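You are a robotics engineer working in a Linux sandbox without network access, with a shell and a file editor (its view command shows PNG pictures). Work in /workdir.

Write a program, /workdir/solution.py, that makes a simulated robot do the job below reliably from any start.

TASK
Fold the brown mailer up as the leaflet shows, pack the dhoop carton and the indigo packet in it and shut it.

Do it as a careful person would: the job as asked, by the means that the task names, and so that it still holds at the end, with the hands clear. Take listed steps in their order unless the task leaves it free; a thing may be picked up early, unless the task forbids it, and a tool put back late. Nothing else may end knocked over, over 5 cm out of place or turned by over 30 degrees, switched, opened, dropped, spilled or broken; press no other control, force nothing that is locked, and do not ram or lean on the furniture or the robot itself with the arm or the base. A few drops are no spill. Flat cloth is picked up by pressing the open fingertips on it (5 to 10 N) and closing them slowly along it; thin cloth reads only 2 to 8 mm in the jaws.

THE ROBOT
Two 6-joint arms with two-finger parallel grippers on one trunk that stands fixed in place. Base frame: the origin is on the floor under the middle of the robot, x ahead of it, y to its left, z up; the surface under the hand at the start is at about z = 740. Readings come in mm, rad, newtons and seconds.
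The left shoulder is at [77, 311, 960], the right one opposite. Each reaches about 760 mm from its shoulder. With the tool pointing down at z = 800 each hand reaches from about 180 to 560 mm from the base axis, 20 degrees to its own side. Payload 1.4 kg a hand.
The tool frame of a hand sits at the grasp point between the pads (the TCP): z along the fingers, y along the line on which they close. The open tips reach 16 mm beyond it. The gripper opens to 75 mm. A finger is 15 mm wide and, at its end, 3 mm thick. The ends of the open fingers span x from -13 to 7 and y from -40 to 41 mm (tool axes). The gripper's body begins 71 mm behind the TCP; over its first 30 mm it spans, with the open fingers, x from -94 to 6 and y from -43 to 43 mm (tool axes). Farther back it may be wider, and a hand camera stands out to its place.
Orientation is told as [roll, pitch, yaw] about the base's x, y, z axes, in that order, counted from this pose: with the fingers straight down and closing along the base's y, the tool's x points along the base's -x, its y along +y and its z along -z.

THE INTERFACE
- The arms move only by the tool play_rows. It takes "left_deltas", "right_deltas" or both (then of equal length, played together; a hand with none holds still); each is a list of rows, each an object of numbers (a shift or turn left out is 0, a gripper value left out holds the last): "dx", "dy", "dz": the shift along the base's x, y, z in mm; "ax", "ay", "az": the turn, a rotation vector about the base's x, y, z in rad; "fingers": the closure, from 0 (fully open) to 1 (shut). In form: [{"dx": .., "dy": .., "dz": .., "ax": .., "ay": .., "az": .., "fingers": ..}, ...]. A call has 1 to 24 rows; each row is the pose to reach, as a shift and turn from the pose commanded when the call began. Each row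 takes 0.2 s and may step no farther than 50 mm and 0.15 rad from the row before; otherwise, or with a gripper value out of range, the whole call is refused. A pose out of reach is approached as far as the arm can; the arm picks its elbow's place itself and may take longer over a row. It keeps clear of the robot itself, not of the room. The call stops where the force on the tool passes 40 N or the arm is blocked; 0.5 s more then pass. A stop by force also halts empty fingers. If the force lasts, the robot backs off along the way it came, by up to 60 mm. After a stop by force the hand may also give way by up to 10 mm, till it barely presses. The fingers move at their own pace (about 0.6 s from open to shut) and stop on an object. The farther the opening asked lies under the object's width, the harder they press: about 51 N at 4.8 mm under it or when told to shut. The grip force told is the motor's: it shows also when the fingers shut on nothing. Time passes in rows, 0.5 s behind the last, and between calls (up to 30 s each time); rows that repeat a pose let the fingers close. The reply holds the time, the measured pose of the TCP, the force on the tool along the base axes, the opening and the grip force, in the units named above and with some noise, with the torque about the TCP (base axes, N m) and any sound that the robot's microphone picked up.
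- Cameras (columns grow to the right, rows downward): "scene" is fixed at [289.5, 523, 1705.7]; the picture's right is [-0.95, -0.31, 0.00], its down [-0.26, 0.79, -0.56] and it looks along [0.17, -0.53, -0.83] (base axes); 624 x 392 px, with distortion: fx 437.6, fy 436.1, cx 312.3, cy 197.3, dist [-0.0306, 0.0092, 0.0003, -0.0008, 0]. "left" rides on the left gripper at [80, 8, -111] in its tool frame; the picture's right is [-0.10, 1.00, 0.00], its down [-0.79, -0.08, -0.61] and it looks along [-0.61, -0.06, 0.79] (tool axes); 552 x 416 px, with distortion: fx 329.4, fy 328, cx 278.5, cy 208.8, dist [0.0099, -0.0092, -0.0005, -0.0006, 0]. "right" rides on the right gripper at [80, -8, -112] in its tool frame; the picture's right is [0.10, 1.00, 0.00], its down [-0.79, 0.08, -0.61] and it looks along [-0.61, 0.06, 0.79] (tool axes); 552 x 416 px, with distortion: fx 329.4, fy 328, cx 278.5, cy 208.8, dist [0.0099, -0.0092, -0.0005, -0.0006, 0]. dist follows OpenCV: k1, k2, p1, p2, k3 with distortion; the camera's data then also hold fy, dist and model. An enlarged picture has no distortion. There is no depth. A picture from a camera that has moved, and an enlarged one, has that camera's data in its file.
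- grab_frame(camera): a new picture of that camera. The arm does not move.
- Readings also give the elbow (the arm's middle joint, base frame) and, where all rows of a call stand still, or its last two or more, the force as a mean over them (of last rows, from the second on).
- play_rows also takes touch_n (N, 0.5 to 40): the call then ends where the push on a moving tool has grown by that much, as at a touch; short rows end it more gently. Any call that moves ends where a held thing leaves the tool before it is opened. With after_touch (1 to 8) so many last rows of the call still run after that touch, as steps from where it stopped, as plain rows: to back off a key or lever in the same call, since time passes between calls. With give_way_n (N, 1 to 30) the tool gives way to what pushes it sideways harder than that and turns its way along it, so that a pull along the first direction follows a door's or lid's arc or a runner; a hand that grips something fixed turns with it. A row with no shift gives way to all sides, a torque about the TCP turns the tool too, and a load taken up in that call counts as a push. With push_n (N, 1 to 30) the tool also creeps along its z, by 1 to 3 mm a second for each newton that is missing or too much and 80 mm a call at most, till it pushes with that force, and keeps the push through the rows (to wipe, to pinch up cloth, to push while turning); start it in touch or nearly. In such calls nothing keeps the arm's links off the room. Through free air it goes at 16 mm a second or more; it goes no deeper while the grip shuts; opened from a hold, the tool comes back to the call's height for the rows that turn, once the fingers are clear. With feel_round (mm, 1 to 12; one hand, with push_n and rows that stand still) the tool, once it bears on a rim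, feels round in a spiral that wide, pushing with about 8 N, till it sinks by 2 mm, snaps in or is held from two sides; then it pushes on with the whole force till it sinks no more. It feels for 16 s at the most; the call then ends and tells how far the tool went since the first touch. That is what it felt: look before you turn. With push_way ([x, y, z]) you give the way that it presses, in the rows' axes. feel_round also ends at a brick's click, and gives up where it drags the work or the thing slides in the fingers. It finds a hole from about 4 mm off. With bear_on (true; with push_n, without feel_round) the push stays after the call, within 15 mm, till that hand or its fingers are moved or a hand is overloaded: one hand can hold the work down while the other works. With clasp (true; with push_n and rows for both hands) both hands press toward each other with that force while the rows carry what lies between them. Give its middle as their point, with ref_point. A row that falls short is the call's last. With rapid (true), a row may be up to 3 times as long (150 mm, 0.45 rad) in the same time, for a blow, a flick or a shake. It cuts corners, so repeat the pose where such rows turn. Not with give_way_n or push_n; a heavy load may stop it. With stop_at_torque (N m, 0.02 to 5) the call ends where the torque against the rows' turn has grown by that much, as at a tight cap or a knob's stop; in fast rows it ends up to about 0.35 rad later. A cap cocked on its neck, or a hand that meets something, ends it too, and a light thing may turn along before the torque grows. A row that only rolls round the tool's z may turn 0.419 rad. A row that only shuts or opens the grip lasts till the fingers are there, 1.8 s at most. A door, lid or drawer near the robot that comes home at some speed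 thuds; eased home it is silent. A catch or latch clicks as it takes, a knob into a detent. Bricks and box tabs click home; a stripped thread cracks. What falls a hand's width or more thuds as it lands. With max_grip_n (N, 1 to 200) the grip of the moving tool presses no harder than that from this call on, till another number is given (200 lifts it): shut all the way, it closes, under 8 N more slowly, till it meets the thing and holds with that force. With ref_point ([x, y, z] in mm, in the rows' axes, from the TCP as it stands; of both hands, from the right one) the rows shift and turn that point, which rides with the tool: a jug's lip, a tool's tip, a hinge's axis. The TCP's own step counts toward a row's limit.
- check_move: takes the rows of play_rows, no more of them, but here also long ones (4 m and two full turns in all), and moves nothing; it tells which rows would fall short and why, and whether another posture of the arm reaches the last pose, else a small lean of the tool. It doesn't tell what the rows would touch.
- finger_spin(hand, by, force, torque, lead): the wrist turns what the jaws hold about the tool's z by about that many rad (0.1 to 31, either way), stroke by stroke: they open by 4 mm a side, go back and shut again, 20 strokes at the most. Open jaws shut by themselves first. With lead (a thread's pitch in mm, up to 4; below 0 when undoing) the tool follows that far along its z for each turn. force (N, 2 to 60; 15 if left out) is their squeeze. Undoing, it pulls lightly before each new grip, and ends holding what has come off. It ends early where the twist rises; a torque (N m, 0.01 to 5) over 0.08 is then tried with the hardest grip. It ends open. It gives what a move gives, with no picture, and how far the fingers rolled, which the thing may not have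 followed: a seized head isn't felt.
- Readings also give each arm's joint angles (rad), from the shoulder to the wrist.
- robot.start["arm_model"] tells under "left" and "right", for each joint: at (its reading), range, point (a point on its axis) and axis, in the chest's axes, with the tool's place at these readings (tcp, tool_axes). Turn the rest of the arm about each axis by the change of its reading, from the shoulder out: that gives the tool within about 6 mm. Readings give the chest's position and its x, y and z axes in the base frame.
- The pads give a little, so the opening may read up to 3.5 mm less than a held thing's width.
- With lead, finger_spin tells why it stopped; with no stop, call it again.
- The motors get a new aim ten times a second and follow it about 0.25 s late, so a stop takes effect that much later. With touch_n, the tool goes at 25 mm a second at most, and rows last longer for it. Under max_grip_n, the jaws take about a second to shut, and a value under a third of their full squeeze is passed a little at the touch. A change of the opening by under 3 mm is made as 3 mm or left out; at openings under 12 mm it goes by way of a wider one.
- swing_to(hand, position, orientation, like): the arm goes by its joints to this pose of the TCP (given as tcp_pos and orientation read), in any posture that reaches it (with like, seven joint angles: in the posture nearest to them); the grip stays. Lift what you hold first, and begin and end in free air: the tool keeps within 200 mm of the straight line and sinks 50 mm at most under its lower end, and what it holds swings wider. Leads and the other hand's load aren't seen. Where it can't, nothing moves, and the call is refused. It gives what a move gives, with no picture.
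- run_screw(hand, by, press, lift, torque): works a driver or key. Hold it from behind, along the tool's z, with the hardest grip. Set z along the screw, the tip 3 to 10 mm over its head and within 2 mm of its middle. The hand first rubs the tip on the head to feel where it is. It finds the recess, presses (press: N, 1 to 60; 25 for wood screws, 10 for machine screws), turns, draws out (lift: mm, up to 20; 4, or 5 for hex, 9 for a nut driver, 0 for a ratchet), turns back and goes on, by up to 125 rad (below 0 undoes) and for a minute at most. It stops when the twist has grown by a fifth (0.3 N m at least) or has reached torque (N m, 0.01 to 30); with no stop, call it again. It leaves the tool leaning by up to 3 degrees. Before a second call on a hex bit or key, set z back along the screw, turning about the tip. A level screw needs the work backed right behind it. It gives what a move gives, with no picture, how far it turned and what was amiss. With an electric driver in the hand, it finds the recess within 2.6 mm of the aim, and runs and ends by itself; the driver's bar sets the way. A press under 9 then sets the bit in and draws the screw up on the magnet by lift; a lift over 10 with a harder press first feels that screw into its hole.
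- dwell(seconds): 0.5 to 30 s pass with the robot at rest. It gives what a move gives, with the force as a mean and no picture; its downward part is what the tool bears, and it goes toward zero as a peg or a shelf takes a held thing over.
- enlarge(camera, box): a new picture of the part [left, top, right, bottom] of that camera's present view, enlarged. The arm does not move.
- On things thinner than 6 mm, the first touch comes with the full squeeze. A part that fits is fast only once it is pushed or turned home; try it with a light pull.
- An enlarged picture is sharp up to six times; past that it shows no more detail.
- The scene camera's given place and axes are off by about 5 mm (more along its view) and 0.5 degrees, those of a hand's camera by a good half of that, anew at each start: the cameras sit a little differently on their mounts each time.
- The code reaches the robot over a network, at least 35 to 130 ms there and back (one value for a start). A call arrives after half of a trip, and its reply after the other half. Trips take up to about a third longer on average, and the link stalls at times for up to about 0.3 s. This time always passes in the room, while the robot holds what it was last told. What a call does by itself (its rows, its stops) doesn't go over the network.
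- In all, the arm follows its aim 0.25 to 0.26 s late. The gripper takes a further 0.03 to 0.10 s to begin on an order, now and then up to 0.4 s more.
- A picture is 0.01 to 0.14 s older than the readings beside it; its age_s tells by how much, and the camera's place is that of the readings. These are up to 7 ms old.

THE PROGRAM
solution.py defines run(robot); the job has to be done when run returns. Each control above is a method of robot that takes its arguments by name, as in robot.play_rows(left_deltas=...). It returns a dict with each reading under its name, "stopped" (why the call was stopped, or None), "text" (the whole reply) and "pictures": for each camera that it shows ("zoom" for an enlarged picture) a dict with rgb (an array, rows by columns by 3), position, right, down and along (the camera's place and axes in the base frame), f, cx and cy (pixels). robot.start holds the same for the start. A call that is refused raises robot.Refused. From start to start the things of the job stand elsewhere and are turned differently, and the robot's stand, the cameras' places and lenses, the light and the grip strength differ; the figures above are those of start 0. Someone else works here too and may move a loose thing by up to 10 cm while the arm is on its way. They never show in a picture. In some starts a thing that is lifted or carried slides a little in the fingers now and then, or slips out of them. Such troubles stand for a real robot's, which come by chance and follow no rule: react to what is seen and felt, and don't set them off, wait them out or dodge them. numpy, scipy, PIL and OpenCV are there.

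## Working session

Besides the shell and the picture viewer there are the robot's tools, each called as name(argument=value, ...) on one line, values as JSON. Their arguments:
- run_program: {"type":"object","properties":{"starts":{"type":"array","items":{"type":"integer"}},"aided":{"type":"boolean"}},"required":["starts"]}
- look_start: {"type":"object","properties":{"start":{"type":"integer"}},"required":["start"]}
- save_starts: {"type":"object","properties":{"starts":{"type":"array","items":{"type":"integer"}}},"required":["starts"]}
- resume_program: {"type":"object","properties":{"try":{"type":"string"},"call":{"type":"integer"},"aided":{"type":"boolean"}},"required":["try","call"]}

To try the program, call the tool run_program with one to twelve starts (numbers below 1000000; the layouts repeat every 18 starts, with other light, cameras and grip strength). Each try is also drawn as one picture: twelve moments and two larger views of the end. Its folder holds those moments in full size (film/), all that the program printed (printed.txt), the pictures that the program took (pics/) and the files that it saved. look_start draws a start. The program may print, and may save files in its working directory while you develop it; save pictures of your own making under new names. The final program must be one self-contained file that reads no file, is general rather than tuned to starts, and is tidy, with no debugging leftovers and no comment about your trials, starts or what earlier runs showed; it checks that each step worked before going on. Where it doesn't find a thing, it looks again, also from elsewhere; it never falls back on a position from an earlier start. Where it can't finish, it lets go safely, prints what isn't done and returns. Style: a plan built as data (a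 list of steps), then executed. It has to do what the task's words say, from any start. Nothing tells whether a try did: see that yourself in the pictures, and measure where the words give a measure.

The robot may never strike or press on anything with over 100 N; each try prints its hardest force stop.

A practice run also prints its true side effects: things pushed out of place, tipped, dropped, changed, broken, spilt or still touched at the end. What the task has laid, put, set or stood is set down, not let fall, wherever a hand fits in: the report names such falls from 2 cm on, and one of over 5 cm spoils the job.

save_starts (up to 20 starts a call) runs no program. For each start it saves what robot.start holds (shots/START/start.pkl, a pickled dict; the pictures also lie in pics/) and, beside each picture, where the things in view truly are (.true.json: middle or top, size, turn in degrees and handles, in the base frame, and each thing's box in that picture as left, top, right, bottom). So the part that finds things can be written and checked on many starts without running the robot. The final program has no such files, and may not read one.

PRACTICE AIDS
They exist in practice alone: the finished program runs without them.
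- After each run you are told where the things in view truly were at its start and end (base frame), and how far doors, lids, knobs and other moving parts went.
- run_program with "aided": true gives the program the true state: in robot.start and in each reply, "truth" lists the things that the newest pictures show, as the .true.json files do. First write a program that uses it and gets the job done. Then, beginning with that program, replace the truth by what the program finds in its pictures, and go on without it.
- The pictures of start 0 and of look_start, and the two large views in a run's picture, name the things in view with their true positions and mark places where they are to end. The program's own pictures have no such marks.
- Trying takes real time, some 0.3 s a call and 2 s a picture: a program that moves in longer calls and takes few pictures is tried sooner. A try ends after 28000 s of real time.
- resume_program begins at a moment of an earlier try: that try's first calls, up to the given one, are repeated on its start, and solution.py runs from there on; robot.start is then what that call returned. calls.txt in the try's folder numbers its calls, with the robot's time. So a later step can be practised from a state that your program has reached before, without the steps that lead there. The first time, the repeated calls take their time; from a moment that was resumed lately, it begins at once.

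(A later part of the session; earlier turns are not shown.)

View /tmp/a.png

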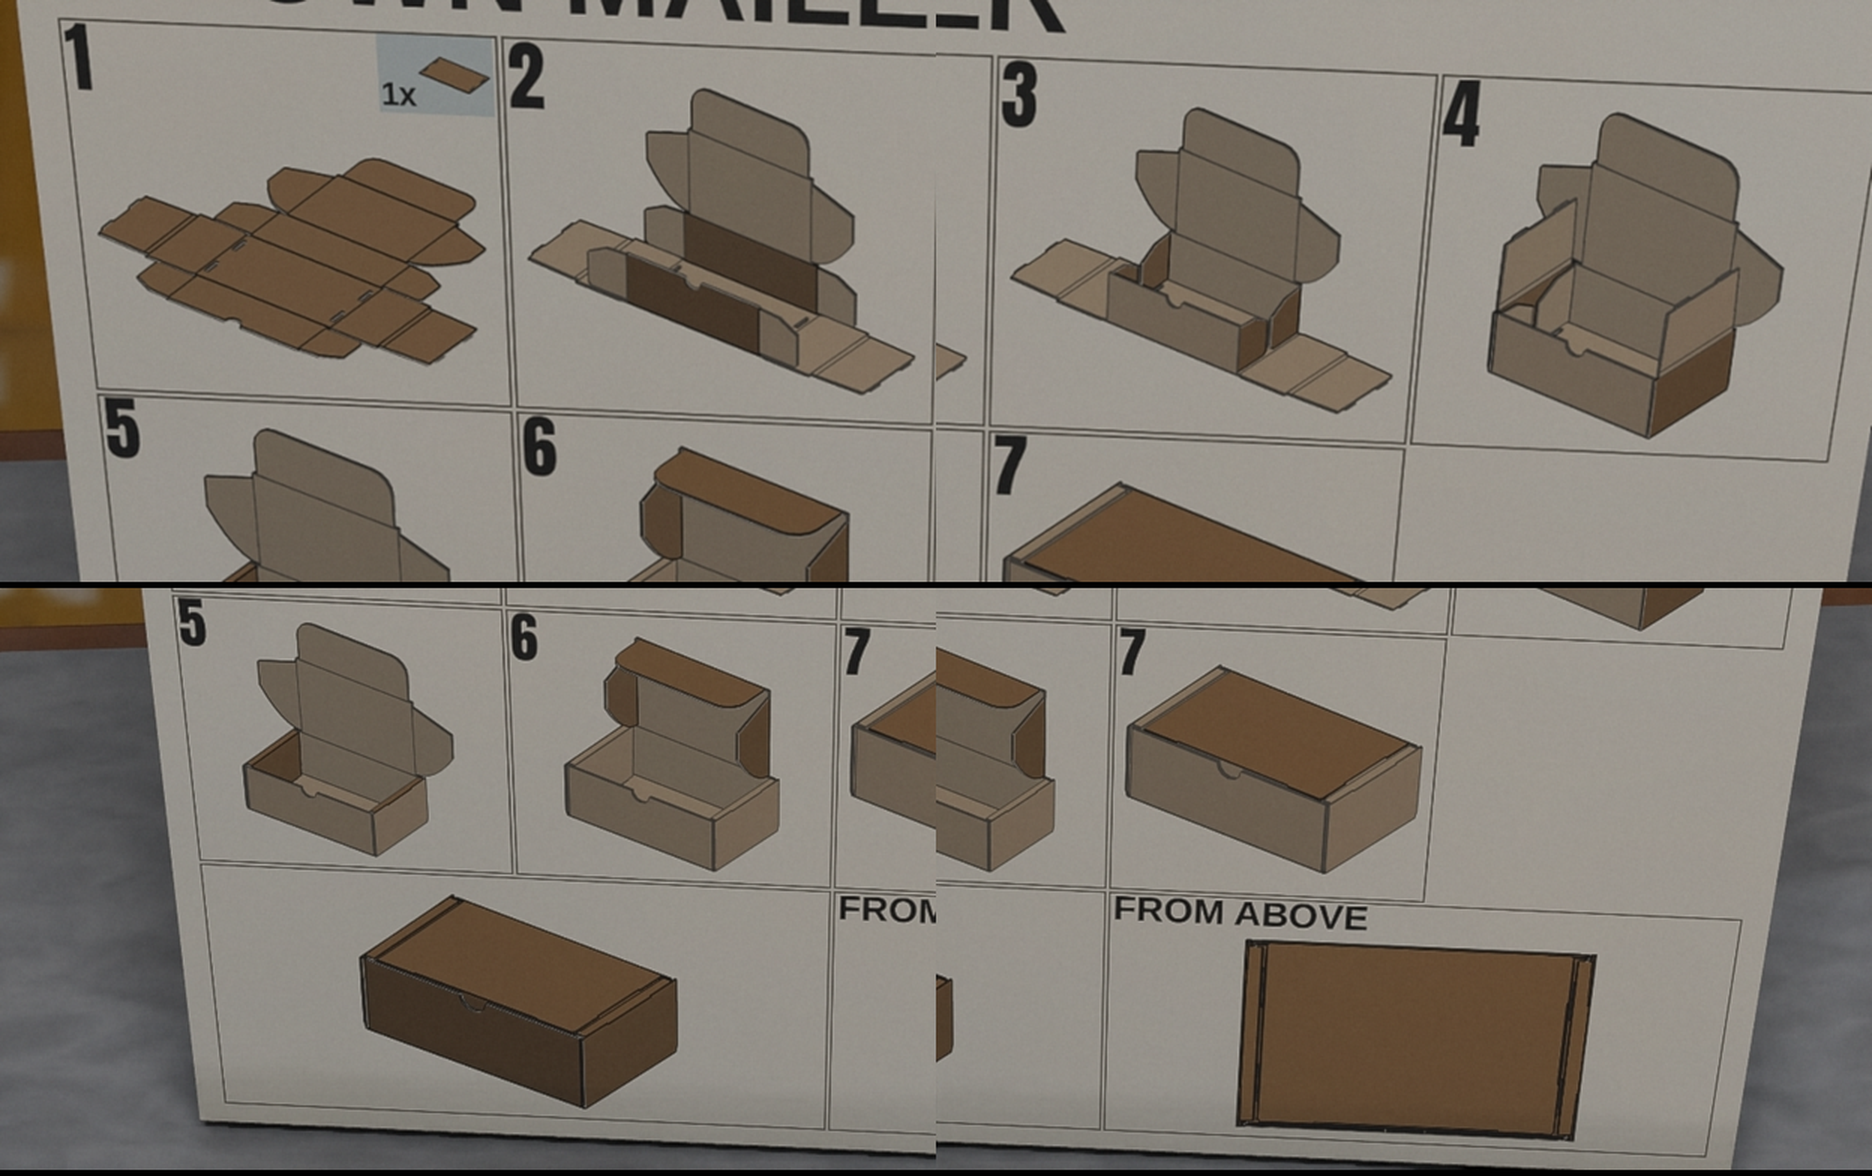

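View /workdir/runs/002_start17/blank.png

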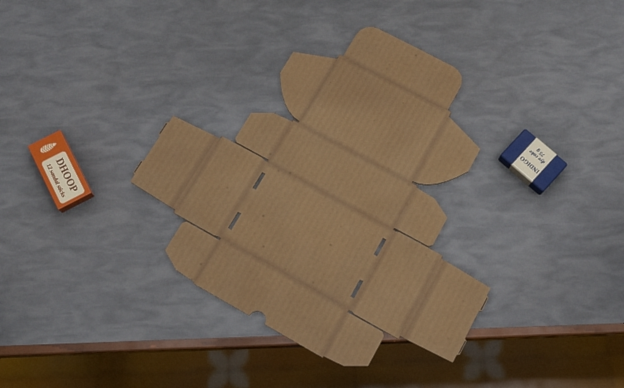

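```bash
cd /workdir; cat > solution.py <<'E'
import numpy as np, pickle
def run(robot):
    out=[]
    for x in (235,300):
        for y in (125,180,235,265):
            r = robot.enlarge(camera="scene", box=[x,y,x+104,y+65])
            out.append(r["pictures"]["zoom"])
    pickle.dump(out,open('z.pkl','wb'))
E
```

```text
(no output)
```

run_program(starts=[17])

```text
start 17: the program ran to its end; ended at 1 s after 8 calls; force stops 0; side effects: none; picture: runs/003_start17/film.png
truly, at the start (base frame, mm): brown mailer middle [380.0, 66.0, 741.0], turned -121.0 degrees; dhoop carton middle [471.0, 373.0, 749.0], turned -153.0 degrees; brown mailer inside top [384.0, 64.0, 743.0], turned -121.0 degrees; indigo packet middle [461.0, -221.0, 751.0], turned 45.0 degrees; brown mailer right inner wall middle [277.0, -102.0, 741.0], turned to 0.0 degrees (shut 90.0, open 0.0); brown mailer left front ear middle [365.0, 210.0, 741.0], turned to -0.0 degrees (shut 90.0, open 0.0); brown mailer right wall top middle [296.0, -72.0, 741.0], turned to 0.0 degrees (shut 90.0, open 0.0); brown mailer right lid wing middle [476.0, -116.0, 741.0], turned to 0.0 degrees (shut 90.0, open 0.0); brown mailer right back ear middle [395.0, -78.0, 741.0], turned to 0.0 degrees (shut 90.0, open 0.0); yellow t-shirt middle [494.0, -760.0, 742.0], its own corners (two of the hem, then the upper outer ends) [[289.0, -911.0, 742.0], [290.0, -610.0, 743.0], [596.0, -530.0, 743.0], [596.0, -991.0, 743.0]], the middle of its top edge [675.0, -760.0, 742.0], 100% lying open; brown mailer right outer wall middle [315.0, -41.0, 741.0], turned to -0.0 degrees (shut 90.0, open 0.0); brown mailer left inner wall middle [483.0, 234.0, 741.0], turned to 0.0 degrees (shut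 90.0, open 0.0)
truly, at the end (base frame, mm): brown mailer middle [380.0, 66.0, 741.0], turned -121.0 degrees; dhoop carton middle [471.0, 373.0, 749.0], turned -153.0 degrees; brown mailer inside top [384.0, 64.0, 743.0], turned -121.0 degrees; indigo packet middle [461.0, -221.0, 751.0], turned 45.0 degrees; brown mailer right inner wall middle [277.0, -102.0, 741.0], turned to 0.0 degrees (shut 90.0, open 0.0); brown mailer left front ear middle [365.0, 210.0, 741.0], turned to -0.0 degrees (shut 90.0, open 0.0); brown mailer right wall top middle [296.0, -72.0, 741.0], turned to 0.0 degrees (shut 90.0, open 0.0); brown mailer right lid wing middle [476.0, -116.0, 741.0], turned to 0.0 degrees (shut 90.0, open 0.0); brown mailer right back ear middle [395.0, -78.0, 741.0], turned to 0.0 degrees (shut 90.0, open 0.0); yellow t-shirt middle [494.0, -760.0, 742.0], its own corners (two of the hem, then the upper outer ends) [[289.0, -911.0, 742.0], [290.0, -610.0, 743.0], [596.0, -530.0, 743.0], [596.0, -991.0, 743.0]], the middle of its top edge [675.0, -760.0, 742.0], 100% lying open; brown mailer right outer wall middle [315.0, -41.0, 741.0], turned to -0.0 degrees (shut 90.0, open 0.0); brown mailer left inner wall middle [483.0, 234.0, 741.0], turned to 0.0 degrees (shut 90.0, open 0.0)
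truly, parts that move: brown mailer right inner wall turns from 90 (shut) to 0 (open) degrees: 0 at the start, 0 to 0 on the way, 0 at the end; brown mailer left front ear turns from 90 (shut) to 0 (open) degrees: -0 at the start, -0 to -0 on the way, -0 at the end; brown mailer right wall top turns from 90 (shut) to 0 (open) degrees: 0 at the start, 0 to 0 on the way, 0 at the end; brown mailer right lid wing turns from 90 (shut) to 0 (open) degrees: 0 at the start, 0 to 0 on the way, 0 at the end; brown mailer right back ear turns from 90 (shut) to 0 (open) degrees: 0 at the start, 0 to 0 on the way, 0 at the end; brown mailer right outer wall turns from 90 (shut) to 0 (open) degrees: -0 at the start, -0 to -0 on the way, -0 at the end; brown mailer left inner wall turns from 90 (shut) to 0 (open) degrees: 0 at the start, 0 to 0 on the way, 0 at the end
```

```bash
cd /workdir; python3 -c "
import json,glob,numpy as np,collections
D=collections.defaultdict(list)
for s in range(18):
    T={}
    for c in ('scene','left','right'):
        for x in json.load(open(f'shots/{s}/pics/000_{c}.true.json'))['things']: T[x['name']]=x
    m=T['brown mailer']; ins=T['brown mailer inside']
    a=np.radians(m['yaw']); 
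    # u: toward lid (away from robot), v: left
    v=-np.array([np.cos(a),np.sin(a),0]); u=np.cross(v,[0,0,1])
    o=np.array(ins['top']); 
    f=lambda p:np.array([(np.array(p)-o)@u,(np.array(p)-o)@v,p[2]])
    D['c'].append(f(m['centre']))
    for n,x in T.items():
        if 'pivot' in x:
            D[n+' pivot'].append(f(x['pivot'])); D[n+' centre'].append(f(x['centre']))
            if 'handles' in x: D[n+' handle'].append(f(x['handles'][0]))
    print(s,[n[13:] for n in T if 'pivot' in T[n]])
for k in sorted(D): print(k,len(D[k]),np.mean(D[k],0).round(1),np.std(D[k],0).round(1))
"
```

```text
0 ['right inner wall', 'right wall top', 'left front ear', 'left inner wall', 'right outer wall', 'right back ear']
1 ['left inner wall', 'left wall top', 'left front ear', 'left outer wall', 'right inner wall', 'left back ear']
2 ['left inner wall', 'left wall top', 'left outer wall', 'left front ear', 'left back ear', 'left lid wing', 'front wall', 'back wall', 'lid', 'right outer wall', 'right back ear', 'tuck flap']
3 ['left inner wall', 'left wall top', 'left outer wall', 'left back ear', 'left front ear', 'left lid wing']
4 ['right wall top', 'right inner wall', 'right outer wall', 'right front ear', 'right back ear', 'front wall', 'back wall', 'right lid wing', 'lid', 'left front ear', 'left outer wall', 'left inner wall']
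5 ['left wall top', 'left inner wall', 'left outer wall', 'left front ear', 'right front ear', 'left back ear', 'front wall', 'right outer wall', 'right wall top', 'right inner wall', 'back wall', 'left lid wing']
6 ['front wall', 'left front ear', 'left outer wall', 'right front ear', 'left wall top', 'left inner wall', 'right outer wall', 'back wall', 'left back ear', 'right wall top', 'right back ear', 'right inner wall']
7 ['left front ear', 'left wall top', 'left outer wall', 'left inner wall', 'front wall', 'left back ear', 'back wall', 'left lid wing', 'right front ear', 'right outer wall', 'lid', 'right back ear']
8 ['left inner wall', 'left wall top', 'left outer wall', 'left back ear', 'left front ear', 'left lid wing']
9 ['right front ear', 'right outer wall', 'right wall top', 'front wall', 'right inner wall', 'right back ear', 'back wall', 'left front ear', 'left outer wall', 'left wall top', 'right lid wing', 'left inner wall']
10 ['right inner wall', 'right wall top', 'left inner wall', 'right lid wing', 'left front ear', 'right back ear', 'left wall top', 'right outer wall']
11 ['right inner wall', 'right wall top', 'right outer wall', 'right back ear', 'left outer wall', 'left wall top', 'left back ear', 'left inner wall', 'right front ear', 'left front ear', 'right lid wing', 'left lid wing']
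12 ['left inner wall', 'left wall top', 'left back ear', 'left outer wall', 'left lid wing', 'left front ear']
13 ['right front ear', 'right outer wall', 'right wall top', 'right inner wall', 'front wall', 'right back ear', 'back wall', 'left front ear', 'left outer wall', 'right lid wing', 'left inner wall', 'lid']
14 ['left inner wall', 'right inner wall', 'left wall top', 'left back ear', 'left outer wall', 'left lid wing']
15 ['left wall top', 'left outer wall', 'left inner wall', 'left back ear', 'left front ear', 'left lid wing', 'back wall', 'front wall', 'lid', 'right back ear', 'right outer wall']
16 ['left outer wall', 'left wall top', 'left back ear', 'left inner wall', 'left front ear', 'back wall', 'left lid wing', 'front wall', 'lid', 'right back ear', 'right outer wall', 'right front ear']
17 ['right inner wall', 'left front ear', 'right wall top', 'right lid wing', 'right back ear', 'right outer wall', 'left inner wall']
brown mailer back wall centre 9 [8.51e+01 2.00e-01 7.41e+02] [0.4 0.5 0. ]
brown mailer back wall pivot 9 [5.25e+01 2.00e-01 7.41e+02] [0.3 0.6 0. ]
brown mailer front wall centre 9 [-9.28e+01 -1.00e-01  7.41e+02] [0.3 0.6 0. ]
brown mailer front wall pivot 9 [-6.03e+01  1.00e-01  7.41e+02] [0.3 0.4 0. ]
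brown mailer left back ear centre 12 [ 83.7 115.4 741. ] [0.6 0.5 0. ]
brown mailer left back ear handle 12 [ 79.7 134.8 741. ] [0.6 0.5 0. ]
brown mailer left back ear pivot 12 [ 85.7  90.2 741. ] [0.6 0.4 0. ]
brown mailer left front ear centre 17 [-91.6 115.1 741. ] [0.5 0.6 0. ]
brown mailer left front ear handle 17 [-87.8 134.3 741. ] [0.5 0.6 0. ]
brown mailer left front ear pivot 17 [-93.8  90.  741. ] [0.5 0.6 0. ]
brown mailer left inner wall centre 18 [ -4.  197.2 741. ] [0.7 0.4 0. ]
brown mailer left inner wall handle 18 [ -4.  221.5 741. ] [0.8 0.4 0. ]
brown mailer left inner wall pivot 18 [ -4.  165.1 741. ] [0.6 0.5 0. ]
brown mailer left lid wing centre 10 [172.7 106.3 741. ] [0.6 0.7 0. ]
brown mailer left lid wing handle 10 [183.8 130.4 741. ] [0.4 0.6 0. ]
brown mailer left lid wing pivot 10 [170.7  82.3 741. ] [0.4 0.5 0. ]
brown mailer left outer wall centre 15 [ -4.  126.1 741. ] [0.5 0.4 0. ]
brown mailer left outer wall pivot 15 [ -4.   93.3 741. ] [0.5 0.4 0. ]
brown mailer left wall top centre 14 [ -4.1 162.  741. ] [0.7 0.3 0. ]
brown mailer left wall top pivot 14 [ -3.9 158.4 741. ] [0.6 0.3 0. ]
brown mailer lid centre 6 [1.724e+02 2.000e-01 7.410e+02] [0.2 0.7 0. ]
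brown mailer lid pivot 6 [1.176e+02 3.000e-01 7.410e+02] [0.5 0.7 0. ]
brown mailer right back ear centre 12 [  83.9 -115.   741. ] [0.7 0.7 0. ]
brown mailer right back ear handle 12 [  80.  -134.4  741. ] [0.9 0.4 0. ]
brown mailer right back ear pivot 12 [ 85.8 -89.9 741. ] [0.8 0.5 0. ]
brown mailer right front ear centre 8 [ -91.5 -115.1  741. ] [0.8 0.5 0. ]
brown mailer right front ear handle 8 [ -87.4 -134.6  741. ] [1.  0.5 0. ]
brown mailer right front ear pivot 8 [-93.5 -90.1 741. ] [0.8 0.2 0. ]
brown mailer right inner wall centre 11 [  -4.1 -197.   741. ] [1.3 0.4 0. ]
brown mailer right inner wall handle 11 [  -4.1 -221.4  741. ] [1.4 0.4 0. ]
brown mailer right inner wall pivot 11 [  -4.1 -165.   741. ] [1.2 0.4 0. ]
brown mailer right lid wing centre 6 [ 172.8 -106.   741. ] [0.9 1.  0. ]
brown mailer right lid wing handle 6 [ 184.  -130.3  741. ] [0.8 1.1 0. ]
brown mailer right lid wing pivot 6 [171. -82. 741.] [0.7 1.  0. ]
brown mailer right outer wall centre 13 [  -3.8 -126.   741. ] [0.8 0.5 0. ]
brown mailer right outer wall pivot 13 [ -3.9 -93.3 741. ] [0.6 0.4 0. ]
brown mailer right wall top centre 9 [  -3.8 -161.9  741. ] [1.  0.5 0. ]
brown mailer right wall top pivot 9 [  -3.7 -158.5  741. ] [1.  0.5 0. ]
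brown mailer tuck flap centre 1 [256.1   1.8 741. ] [0. 0. 0.]
brown mailer tuck flap handle 1 [277.2   1.2 741. ] [0. 0. 0.]
brown mailer tuck flap pivot 1 [226.9   1.4 741. ] [0. 0. 0.]
c 18 [ -3.9   0.  741. ] [0.4 0.4 0. ]
```

```bash
cd /workdir; mkdir -p dev; cat > dev/rect.py <<'E'
import pickle,numpy as np,cv2
Z=pickle.load(open('runs/003_start17/z.pkl','rb'))
a=np.radians(-121); v=-np.array([np.cos(a),np.sin(a),0]); u=np.cross(v,[0,0,1]); o=np.array([380,66,743.])
S=3
U=np.arange(320,-150,-1/S); V=np.arange(260,-260,-1/S)
P=o+U[:,None,None]*u+V[None,:,None]*v
acc=np.zeros(P.shape); w=np.zeros(P.shape[:2])
for p in Z:
    d=P-p['position']; z=d@p['along']
    x=(d@p['right'])/z*p['f']+p['cx']; y=(d@p['down'])/z*p['f']+p['cy']
    im=cv2.remap(p['rgb'],x.astype('f'),y.astype('f'),cv2.INTER_LINEAR)
    m=(x>2)&(x<620)&(y>2)&(y<384)
    acc[m]+=im[m]; w[m]+=1
im=(acc/np.maximum(w,1)[...,None]*1.5).clip(0,255).astype('u1')
cv2.imwrite('/tmp/rect0.png',im[...,::-1])
for k in range(-140,321,20):
    y=int((320-k)*S); cv2.line(im,(0,y),(25,y),(0,255,255),1); cv2.putText(im,str(k),(28,y+4),0,0.4,(0,255,255))
for k in range(-260,261,20):
    x=int((260-k)*S); cv2.line(im,(x,0),(x,25),(0,255,255),1); cv2.putText(im,str(k),(x-12,38),0,0.4,(0,255,255))
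cv2.imwrite('/tmp/a.png',im[...,::-1])
E
python3 dev/rect.py
```

```text
(no output)
```

View /tmp/a.png

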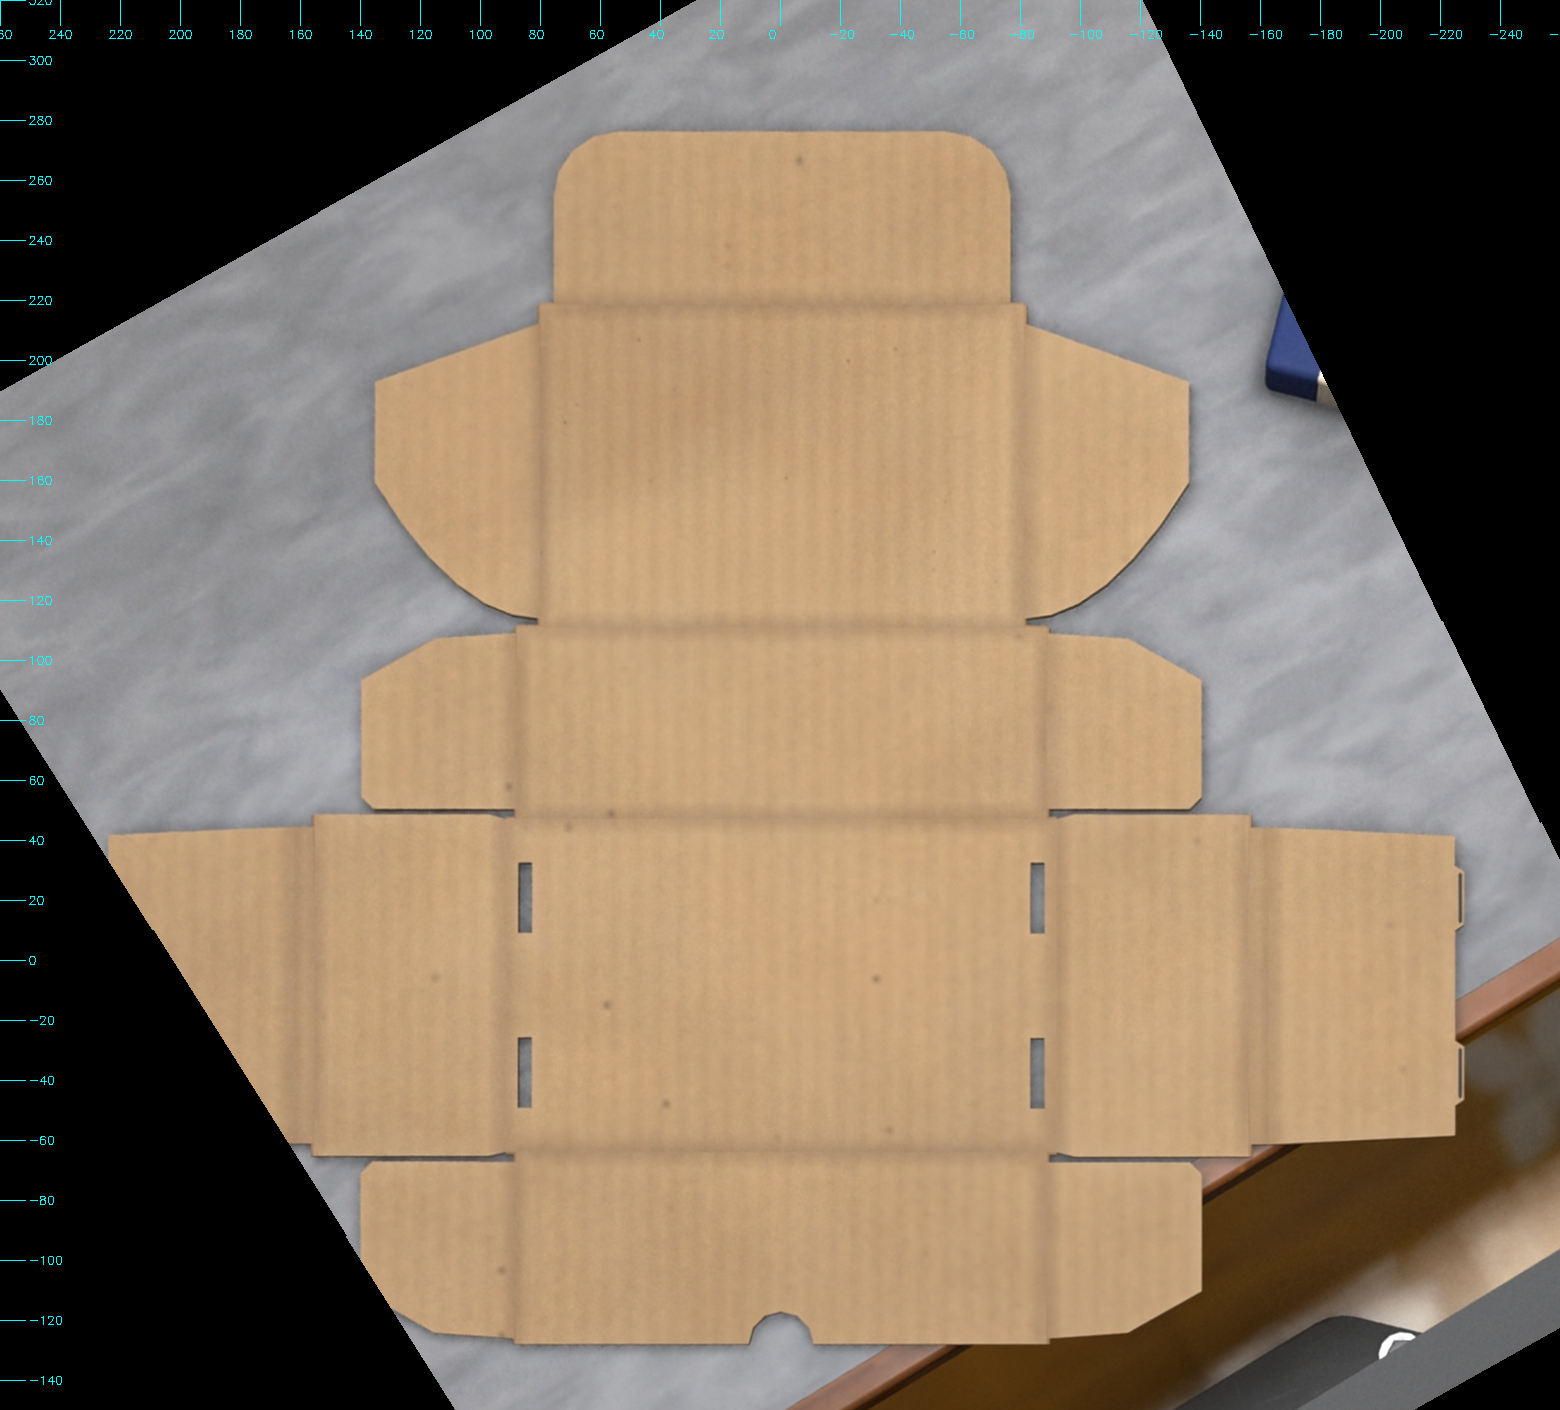

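```bash
cd /workdir
cat > solution.py <<'E'
import numpy as np, pickle, time
def run(robot):
    t=time.time()
    r=robot.play_rows(left_deltas=[{"dy":-40*i,"dx":10*i,"az":-0.1*i} for i in range(1,8)])
    print(time.time()-t, r['text'], list(r.keys()), list(r.get('pictures',{}).keys()))
    t=time.time()
    r=robot.play_rows(left_deltas=[{"fingers":1}])
    print(time.time()-t, r['text'])
    t=time.time()
    r=robot.dwell(seconds=1)
    print(time.time()-t, r['text'])
    t=time.time()
    r=robot.grab_frame(camera='left')
    print(time.time()-t, r['text'], list(r.keys()))
    r=robot.check_move(left_deltas=[{"dx":400}])
    print(r)
    r=robot.swing_to(hand='right',position=[330,-170,950],orientation=[0,0,0.7])
    print(r['text'])
    r=robot.grab_frame(camera='right')
    r=robot.play_rows(left_deltas=[{"dz":-40*i} for i in range(1,5)])
    print(r['text'])
    r=robot.play_rows(left_deltas=[{"dz":-10*i} for i in range(1,8)],touch_n=4)
    print(r['text'])
    r=robot.play_rows(left_deltas=[{"dz":0}]*3)
    print(r['text'])
    r=robot.grab_frame(camera='left')
    r=robot.enlarge(camera='scene',box=[230,120,400,300])
    print([x['name'] for x in r['truth']])
E
```

```text
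(no output)
```

run_program(starts=[0], aided=true)

```text
start 0: the program ran to its end; ended at 12 s after 12 calls; force stops 0; side effects: none; picture: runs/004_start0/film.png
truly, at the start (base frame, mm): brown mailer middle [413.0, -31.0, 741.0], turned -110.0 degrees; dhoop carton middle [397.0, 266.0, 749.0], turned -153.0 degrees; brown mailer inside top [417.0, -32.0, 743.0], turned -110.0 degrees; indigo packet middle [637.0, -256.0, 751.0], turned -96.0 degrees; brown mailer right inner wall middle [345.0, -216.0, 741.0], turned to 0.0 degrees (shut 90.0, open 0.0); brown mailer right wall top middle [358.0, -183.0, 741.0], turned to 0.0 degrees (shut 90.0, open 0.0); yellow t-shirt middle [494.0, -860.0, 742.0], its own corners (two of the hem, then the upper outer ends) [[289.0, -1011.0, 742.0], [290.0, -710.0, 743.0], [596.0, -630.0, 743.0], [596.0, -1091.0, 743.0]], the middle of its top edge [674.0, -860.0, 742.0], 100% lying open; brown mailer left front ear middle [370.0, 107.0, 741.0], turned to -0.0 degrees (shut 90.0, open 0.0); brown mailer left inner wall middle [480.0, 154.0, 741.0], turned to 0.0 degrees (shut 90.0, open 0.0); brown mailer right outer wall middle [370.0, -149.0, 741.0], turned to -0.0 degrees (shut 90.0, open 0.0); brown mailer right back ear middle [456.0, -169.0, 741.0], turned to 0.0 degrees (shut 90.0, open 0.0)
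truly, at the end (base frame, mm): brown mailer middle [413.0, -31.0, 741.0], turned -110.0 degrees; dhoop carton middle [397.0, 266.0, 749.0], turned -153.0 degrees; brown mailer inside top [417.0, -32.0, 743.0], turned -110.0 degrees; indigo packet middle [637.0, -256.0, 751.0], turned -96.0 degrees; brown mailer left front ear middle [370.0, 107.0, 741.0], turned to -0.0 degrees (shut 90.0, open 0.0); brown mailer left wall top middle [468.0, 121.0, 741.0], turned to 0.0 degrees (shut 90.0, open 0.0); brown mailer left inner wall middle [480.0, 154.0, 741.0], turned to 0.0 degrees (shut 90.0, open 0.0); brown mailer left outer wall middle [456.0, 87.0, 741.0], turned to -0.0 degrees (shut 90.0, open 0.0); brown mailer front wall middle [330.0, -1.0, 741.0], turned to 0.0 degrees (shut 90.0, open 0.0); brown mailer right wall top middle [358.0, -183.0, 741.0], turned to 0.0 degrees (shut 90.0, open 0.0); brown mailer right outer wall middle [370.0, -149.0, 741.0], turned to -0.0 degrees (shut 90.0, open 0.0); brown mailer right inner wall middle [345.0, -216.0, 741.0], turned to 0.0 degrees (shut 90.0, open 0.0); brown mailer right front ear middle [291.0, -109.0, 741.0], turned to -0.0 degrees (shut 90.0, open 0.0); brown mailer left back ear middle [535.0, 47.0, 741.0], turned to 0.0 degrees (shut 90.0, open 0.0); brown mailer right back ear middle [456.0, -169.0, 741.0], turned to 0.0 degrees (shut 90.0, open 0.0); brown mailer back wall middle [497.0, -62.0, 741.0], turned to -0.0 degrees (shut 90.0, open 0.0)
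truly, parts that move: brown mailer right inner wall turns from 90 (shut) to 0 (open) degrees: 0 at the start, 0 to 0 on the way, 0 at the end; brown mailer right wall top turns from 90 (shut) to 0 (open) degrees: 0 at the start, 0 to 0 on the way, 0 at the end; brown mailer left front ear turns from 90 (shut) to 0 (open) degrees: -0 at the start, -0 to -0 on the way, -0 at the end; brown mailer left inner wall turns from 90 (shut) to 0 (open) degrees: 0 at the start, 0 to 0 on the way, 0 at the end; brown mailer right outer wall turns from 90 (shut) to 0 (open) degrees: -0 at the start, -0 to -0 on the way, -0 at the end; brown mailer right back ear turns from 90 (shut) to 0 (open) degrees: 0 at the start, 0 to 0 on the way, 0 at the end; brown mailer left wall top turns from 90 (shut) to 0 (open) degrees: 0 at the start, 0 to 0 on the way, 0 at the end; brown mailer left outer wall turns from 90 (shut) to 0 (open) degrees: -0 at the start, -0 to -0 on the way, -0 at the end
h: 75.0
right_grip_force: 0.0
right_joint angles: [0.48, 0.281, 0.0, 1.628, 1.23, 1.566, -0.218]
right_elbow: [143.0, -257.1, 1214.1]
left joints allow a turn about the tool's z of: [1.745, -2.443]
chest position: [-0.0, -0.0, 960.2]
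chest axes: [[1.0, 0.0, 0.0], [0.0, 1.0, 0.0], [0.0, 0.0, 1.0]]
clock: 10.6
left_tcp_pos: [338.2, 178.2, 757.9]
left_orientation: [0.016, 0.007, -0.695]
left_ft_force: [-0.5, 0.9, -0.1]
left_wrist_torque: [0.01, 0.05, -0.02]
left_width: 0.0
left_grip_force: 39.0
left_joint angles: [0.456, 0.604, 0.0, 2.0, 0.541, 1.588, -0.239]
left_elbow: [211.8, 224.9, 1177.1]
right_tcp_pos: [331.9, -168.3, 948.0]
right_orientation: [0.005, -0.003, 0.698]
right_ft_force: [0.4, 1.2, -0.9]
right_wrist_torque: [0.02, -0.02, -0.06]
right_width: 75.0
right_grip_force: 0.0
right_joint angles: [0.48, 0.281, 0.0, 1.628, 1.229, 1.566, -0.22]
right_elbow: [143.0, -257.1, 1214.1]
left joints allow a turn about the tool's z of: [1.745, -2.443]
chest position: [-0.0, -0.0, 960.2]
chest axes: [[1.0, 0.0, 0.0], [0.0, 1.0, 0.0], [0.0, 0.0, 1.0]]
stopped in row 5 (left hand): the force on the tool changed by as much as was asked; the commanded pose now lies on the row's line, as far along as the tool got
clock: 11.8
left_tcp_pos: [338.4, 178.9, 757.6]
left_orientation: [0.015, 0.005, -0.693]
left_ft_force: [0.3, -0.5, 0.1]
left_mean force: [1.01, -0.78, -0.31]
left_wrist_torque: [0.02, 0.03, -0.02]
left_width: 0.0
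left_grip_force: 38.8
left_joint angles: [0.454, 0.604, 0.0, 2.002, 0.539, 1.588, -0.239]
left_elbow: [212.8, 225.9, 1177.0]
right_tcp_pos: [331.9, -168.3, 948.0]
right_orientation: [0.005, -0.003, 0.698]
right_ft_force: [1.0, -0.4, 0.0]
right_mean force: [0.05, -0.03, 0.09]
right_wrist_torque: [0.03, 0.01, -0.02]
right_width: 75.0
right_grip_force: 0.1
right_joint angles: [0.48, 0.281, 0.0, 1.628, 1.229, 1.566, -0.22]
right_elbow: [143.0, -257.1, 1214.1]
left joints allow a turn about the tool's z of: [1.745, -2.443]
chest position: [-0.0, -0.0, 960.2]
chest axes: [[1.0, 0.0, 0.0], [0.0, 1.0, 0.0], [0.0, 0.0, 1.0]]
['brown mailer', 'dhoop carton', 'brown mailer inside', 'indigo packet', 'brown mailer left front ear', 'brown mailer left wall top', 'brown mailer left inner wall', 'brown mailer left outer wall', 'brown mailer front wall', 'brown mailer right wall top', 'brown mailer right outer wall', 'brown mailer right inner wall', 'brown mailer right front ear', 'brown mailer left back ear', 'brown mailer right back ear', 'brown mailer back wall']
```

```bash
cd /workdir; d=$(ls -d runs/* | tail -1); cat $d/printed.txt; ls $d/pics; cat $d/calls.txt
```

```text
1.3496954441070557 clock: 2.0
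left_tcp_pos: [338.6, 179.7, 950.9]
left_orientation: [0.014, 0.002, -0.695]
left_ft_force: [-5.0, 3.2, -3.3]
left_wrist_torque: [-0.07, -0.07, -0.06]
left_width: 75.0
left_grip_force: 0.0
left_joint angles: [0.45, 0.284, 0.0, 1.614, 1.241, 1.585, -0.244]
left_elbow: [145.0, 259.0, 1213.0]
right_tcp_pos: [320.1, -537.6, 952.1]
right_orientation: [-0.017, -0.002, -0.002]
right_ft_force: [-0.3, 0.0, -0.1]
right_wrist_torque: [-0.04, 0.0, 0.01]
right_width: 75.0
right_grip_force: 0.0
right_joint angles: [-0.658, 0.435, 0.0, 1.405, 1.292, 1.583, -0.656]
right_elbow: [164.0, -380.1, 1199.2]
left joints allow a turn about the tool's z of: [1.745, -2.443]
chest position: [-0.0, -0.0, 960.2]
chest axes: [[1.0, 0.0, 0.0], [0.0, 1.0, 0.0], [0.0, 0.0, 1.0]] ['stopped', 'text', 'clock', 'left_tcp_pos', 'left_orientation', 'left_ft_force', 'left_wrist_torque', 'left_width', 'left_grip_force', 'left_joint angles', 'left_elbow', 'right_tcp_pos', 'right_orientation', 'right_ft_force', 'right_wrist_torque', 'right_width', 'right_grip_force', 'right_joint angles', 'right_elbow', "left joints allow a turn about the tool's z of", 'chest position', 'chest axes', 'truth', 'pictures'] []
0.7311503887176514 clock: 3.2
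left_tcp_pos: [338.8, 180.1, 950.8]
left_orientation: [0.016, 0.003, -0.695]
left_ft_force: [-0.6, 0.9, 0.4]
left_mean force: [-0.69, 0.73, -0.59]
left_wrist_torque: [-0.04, -0.03, -0.02]
left_width: 0.0
left_grip_force: 38.6
left_joint angles: [0.45, 0.286, 0.0, 1.614, 1.241, 1.587, -0.244]
left_elbow: [145.0, 259.0, 1213.0]
right_tcp_pos: [320.2, -537.5, 952.1]
right_orientation: [-0.017, -0.002, -0.002]
right_ft_force: [-0.9, 0.9, 0.9]
right_mean force: [-0.09, -0.06, 0.0]
right_wrist_torque: [0.03, -0.03, -0.01]
right_width: 75.0
right_grip_force: 0.1
right_joint angles: [-0.658, 0.435, 0.0, 1.405, 1.292, 1.583, -0.656]
right_elbow: [164.0, -380.1, 1199.2]
left joints allow a turn about the tool's z of: [1.745, -2.443]
chest position: [-0.0, -0.0, 960.2]
chest axes: [[1.0, 0.0, 0.0], [0.0, 1.0, 0.0], [0.0, 0.0, 1.0]]
0.9262604713439941 clock: 4.8
left_tcp_pos: [338.8, 180.1, 950.8]
left_orientation: [0.016, 0.003, -0.695]
left_ft_force: [-1.2, 0.6, -1.4]
left_mean force: [-0.48, 0.87, -0.26]
left_wrist_torque: [-0.03, -0.02, 0.01]
left_width: 0.0
left_grip_force: 39.2
left_joint angles: [0.45, 0.286, 0.0, 1.614, 1.241, 1.587, -0.244]
left_elbow: [145.0, 259.0, 1213.0]
right_tcp_pos: [320.2, -537.5, 952.1]
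right_orientation: [-0.017, -0.002, -0.002]
right_ft_force: [-1.1, -0.4, -0.2]
right_mean force: [-0.16, 0.21, -0.08]
right_wrist_torque: [0.01, 0.0, 0.01]
right_width: 75.0
right_grip_force: 0.0
right_joint angles: [-0.658, 0.435, 0.0, 1.405, 1.292, 1.583, -0.656]
right_elbow: [164.0, -380.1, 1199.2]
chest position: [-0.0, -0.0, 960.2]
chest axes: [[1.0, 0.0, 0.0], [0.0, 1.0, 0.0], [0.0, 0.0, 1.0]]
0.652724027633667 taken ['stopped', 'text', 'taken', 'truth', 'pictures']
{'stopped': None, 'text': 'left hand would fall short: row 1 (row 1: joint 4 at its end (1 is at the shoulder); short by 274.0 mm and 0.0 rad; no clear posture reaches the last pose from here)', 'left hand would fall short': 'row 1 (row 1: joint 4 at its end (1 is at the shoulder); short by 274.0 mm and 0.0 rad; no clear posture reaches the last pose from here)', 'truth': [{'name': 'brown mailer', 'centre': [413.0, -31.0, 741.0], 'size': [186.0, 113.0, 3.0], 'yaw': -110.0, 'tilt': 0, 'foot_top_z': [740.0, 743.0]}, {'name': 'dhoop carton', 'centre': [397.0, 266.0, 749.0], 'size': [95.0, 45.0, 18.0], 'yaw': -153.0, 'tilt': 0, 'foot_top_z': [740.0, 758.0]}, {'name': 'brown mailer inside', 'top': [417.0, -32.0, 743.0], 'size': [142.0, 86.0], 'yaw': -110.0}, {'name': 'indigo packet', 'centre': [637.0, -256.0, 751.0], 'size': [70.0, 50.0, 22.0], 'yaw': -96.0, 'tilt': 0, 'foot_top_z': [740.0, 762.0]}, {'name': 'brown mailer left front ear', 'centre': [370.0, 107.0, 741.0], 'handles': [[380.0, 124.0, 741.0]], 'moves': 'turns', 'axis': [0.94, -0.34, 0.0], 'pivot': [359.0, 84.0, 741.0], 'now': -0.0, 'shut_open': [90.0, 0.0]}, {'name': 'brown mailer left wall top', 'centre': [468.0, 121.0, 741.0], 'moves': 'turns', 'axis': [0.94, -0.34, 0.0], 'pivot': [467.0, 118.0, 741.0], 'now': 0.0, 'shut_open': [90.0, 0.0]}, {'name':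 'brown mailer left inner wall', 'centre': [480.0, 154.0, 741.0], 'handles': [[489.0, 177.0, 741.0]], 'moves': 'turns', 'axis': [0.94, -0.34, 0.0], 'pivot': [469.0, 124.0, 741.0], 'now': 0.0, 'shut_open': [90.0, 0.0]}, {'name': 'brown mailer left outer wall', 'centre': [456.0, 87.0, 741.0], 'moves': 'turns', 'axis': [0.94, -0.34, 0.0], 'pivot': [445.0, 57.0, 741.0], 'now': -0.0, 'shut_open': [90.0, 0.0]}, {'name': 'brown mailer front wall', 'centre': [330.0, -1.0, 741.0], 'moves': 'turns', 'axis': [0.34, 0.94, 0.0], 'pivot': [360.0, -12.0, 741.0], 'now': 0.0, 'shut_open': [90.0, 0.0]}, {'name': 'brown mailer left back ear', 'centre': [535.0, 47.0, 741.0], 'handles': [[538.0, 67.0, 741.0]], 'moves': 'turns', 'axis': [0.94, -0.34, 0.0], 'pivot': [528.0, 23.0, 741.0], 'now': 0.0, 'shut_open': [90.0, 0.0]}, {'name': 'brown mailer back wall', 'centre': [497.0, -62.0, 741.0], 'moves': 'turns', 'axis': [-0.34, -0.94, 0.0], 'pivot': [466.0, -50.0, 741.0], 'now': -0.0, 'shut_open': [90.0, 0.0]}, {'name': 'brown mailer right front ear', 'centre': [291.0, -109.0, 741.0], 'handles': [[288.0, -129.0, 741.0]], 'moves': 'turns', 'axis': [-0.94, 0.34, 0.0], 'pivot': [298.0, -85.0, 741.0], 'now': -0.0, 'shut_open': [90.0, 0.0]}, {'name': 'brown mailer right inner wall', 'centre': [345.0, -216.0, 741.0], 'handles': [[337.0, -239.0, 741.0]], 'moves': 'turns', 'axis': [-0.94, 0.34, 0.0], 'pivot': [356.0, -186.0, 741.0], 'now': 0.0, 'shut_open': [90.0, 0.0]}, {'name': 'brown mailer right outer wall', 'centre': [370.0, -149.0, 741.0], 'moves': 'turns', 'axis': [-0.94, 0.34, 0.0], 'pivot': [381.0, -119.0, 741.0], 'now': -0.0, 'shut_open': [90.0, 0.0]}, {'name': 'brown mailer left lid wing', 'centre': [615.0, 8.0, 741.0], 'handles': [[634.0, 27.0, 741.0]], 'moves': 'turns', 'axis': [0.94, -0.34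, 0.0], 'pivot': [605.0, -14.0, 741.0], 'now': 0.0, 'shut_open': [90.0, 0.0]}, {'name': 'brown mailer right wall top', 'centre': [358.0, -183.0, 741.0], 'moves': 'turns', 'axis': [-0.94, 0.34, 0.0], 'pivot': [359.0, -180.0, 741.0], 'now': 0.0, 'shut_open': [90.0, 0.0]}], 'pictures': {}}
clock: 6.6
left_tcp_pos: [338.7, 179.9, 950.8]
left_orientation: [0.016, 0.003, -0.696]
left_ft_force: [-2.4, 1.1, -1.6]
left_wrist_torque: [0.01, -0.03, -0.04]
left_width: 0.0
left_grip_force: 39.4
left_joint angles: [0.452, 0.286, 0.0, 1.613, 1.241, 1.587, -0.244]
left_elbow: [145.0, 259.0, 1213.0]
right_tcp_pos: [332.1, -167.6, 948.4]
right_orientation: [0.003, -0.007, 0.7]
right_ft_force: [6.5, 1.5, 1.7]
right_wrist_torque: [0.06, -0.05, 0.06]
right_width: 75.0
right_grip_force: 0.1
right_joint angles: [0.482, 0.281, 0.0, 1.628, 1.227, 1.567, -0.218]
right_elbow: [142.1, -257.0, 1214.1]
chest position: [-0.0, 0.1, 960.2]
chest axes: [[1.0, 0.0, 0.0], [0.0, 1.0, 0.0], [0.0, 0.0, 1.0]]
clock: 8.2
left_tcp_pos: [339.4, 177.3, 792.5]
left_orientation: [0.017, 0.002, -0.695]
left_ft_force: [-0.5, 0.3, 1.8]
left_wrist_torque: [0.04, 0.06, -0.04]
left_width: 0.0
left_grip_force: 39.4
left_joint angles: [0.457, 0.513, 0.0, 1.97, 0.654, 1.587, -0.239]
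left_elbow: [194.0, 234.1, 1189.9]
right_tcp_pos: [331.6, -168.6, 948.2]
right_orientation: [0.005, -0.003, 0.698]
right_ft_force: [1.1, 0.7, 0.1]
right_wrist_torque: [0.03, -0.02, 0.02]
right_width: 75.0
right_grip_force: 0.0
right_joint angles: [0.48, 0.281, 0.0, 1.628, 1.23, 1.566, -0.218]
right_elbow: [143.0, -257.1, 1214.1]
left joints allow a turn about the tool's z of: [1.745, -2.443]
chest position: [-0.0, -0.0, 960.2]
chest axes: [[1.0, 0.0, 0.0], [0.0, 1.0, 0.0], [0.0, 0.0, 1.0]]
clock: 10.6
left_tcp_pos: [338.2, 178.2, 757.9]
left_orientation: [0.016, 0.007, -0.695]
left_ft_force: [-0.5, 0.9, -0.1]
left_wrist_torque: [0.01, 0.05, -0.02]
left_width: 0.0
left_grip_force: 39.0
left_joint angles: [0.456, 0.604, 0.0, 2.0, 0.541, 1.588, -0.239]
left_elbow: [211.8, 224.9, 1177.1]
right_tcp_pos: [331.9, -168.3, 948.0]
right_orientation: [0.005, -0.003, 0.698]
right_ft_force: [0.4, 1.2, -0.9]
right_wrist_torque: [0.02, -0.02, -0.06]
right_width: 75.0
right_grip_force: 0.0
right_joint angles: [0.48, 0.281, 0.0, 1.628, 1.229, 1.566, -0.22]
right_elbow: [143.0, -257.1, 1214.1]
left joints allow a turn about the tool's z of: [1.745, -2.443]
chest position: [-0.0, -0.0, 960.2]
chest axes: [[1.0, 0.0, 0.0], [0.0, 1.0, 0.0], [0.0, 0.0, 1.0]]
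stopped in row 5 (left hand): the force on the tool changed by as much as was asked; the commanded pose now lies on the row's line, as far along as the tool got
clock: 11.8
left_tcp_pos: [338.4, 178.9, 757.6]
left_orientation: [0.015, 0.005, -0.693]
left_ft_force: [0.3, -0.5, 0.1]
left_mean force: [1.01, -0.78, -0.31]
left_wrist_torque: [0.02, 0.03, -0.02]
left_width: 0.0
left_grip_force: 38.8
left_joint angles: [0.454, 0.604, 0.0, 2.002, 0.539, 1.588, -0.239]
left_elbow: [212.8, 225.9, 1177.0]
right_tcp_pos: [331.9, -168.3, 948.0]
right_orientation: [0.005, -0.003, 0.698]
right_ft_force: [1.0, -0.4, 0.0]
right_mean force: [0.05, -0.03, 0.09]
right_wrist_torque: [0.03, 0.01, -0.02]
right_width: 75.0
right_grip_force: 0.1
right_joint angles: [0.48, 0.281, 0.0, 1.628, 1.229, 1.566, -0.22]
right_elbow: [143.0, -257.1, 1214.1]
left joints allow a turn about the tool's z of: [1.745, -2.443]
chest position: [-0.0, -0.0, 960.2]
chest axes: [[1.0, 0.0, 0.0], [0.0, 1.0, 0.0], [0.0, 0.0, 1.0]]
['brown mailer', 'dhoop carton', 'brown mailer inside', 'indigo packet', 'brown mailer left front ear', 'brown mailer left wall top', 'brown mailer left inner wall', 'brown mailer left outer wall', 'brown mailer front wall', 'brown mailer right wall top', 'brown mailer right outer wall', 'brown mailer right inner wall', 'brown mailer right front ear', 'brown mailer left back ear', 'brown mailer right back ear', 'brown mailer back wall']
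000_left.json
000_left.png
000_right.json
000_right.png
000_scene.json
000_scene.png
004_left.json
004_left.png
008_right.json
008_right.png
013_left.json
013_left.png
014_zoom.json
014_zoom.png
1 2.0 s play_rows
2 3.2 s play_rows
3 4.8 s dwell
4 4.9 s grab_frame
5 5.1 s check_move
6 6.6 s swing_to
7 6.7 s grab_frame
8 8.2 s play_rows
9 10.6 s play_rows
10 11.8 s play_rows
11 11.9 s grab_frame
12 12.1 s enlarge
```

```bash
cd /workdir; cat > dev/mont.py <<'E'
import sys,cv2,numpy as np,os
# usage: mont.py cols scale files...
c=int(sys.argv[1]); s=float(sys.argv[2]); F=sys.argv[3:]
I=[cv2.imread(f) for f in F]
w=max(i.shape[1] for i in I); h=max(i.shape[0] for i in I)
W=np.zeros((h*((len(I)+c-1)//c),w*c,3),'u1')
for k,i in enumerate(I):
    cv2.putText(i,os.path.basename(F[k])[:-4],(4,16),0,0.55,(0,255,255),1)
    W[(k//c)*h:(k//c)*h+i.shape[0],(k%c)*w:(k%c)*w+i.shape[1]]=i
cv2.imwrite('/tmp/a.png',cv2.resize(W,None,fx=s,fy=s,interpolation=cv2.INTER_AREA if s<1 else cv2.INTER_CUBIC))
E
d=runs/004_start0/pics; python3 dev/mont.py 2 1 $d/004_left.png $d/008_right.png $d/013_left.png $d/014_zoom.png
```

```text
(no output)
```

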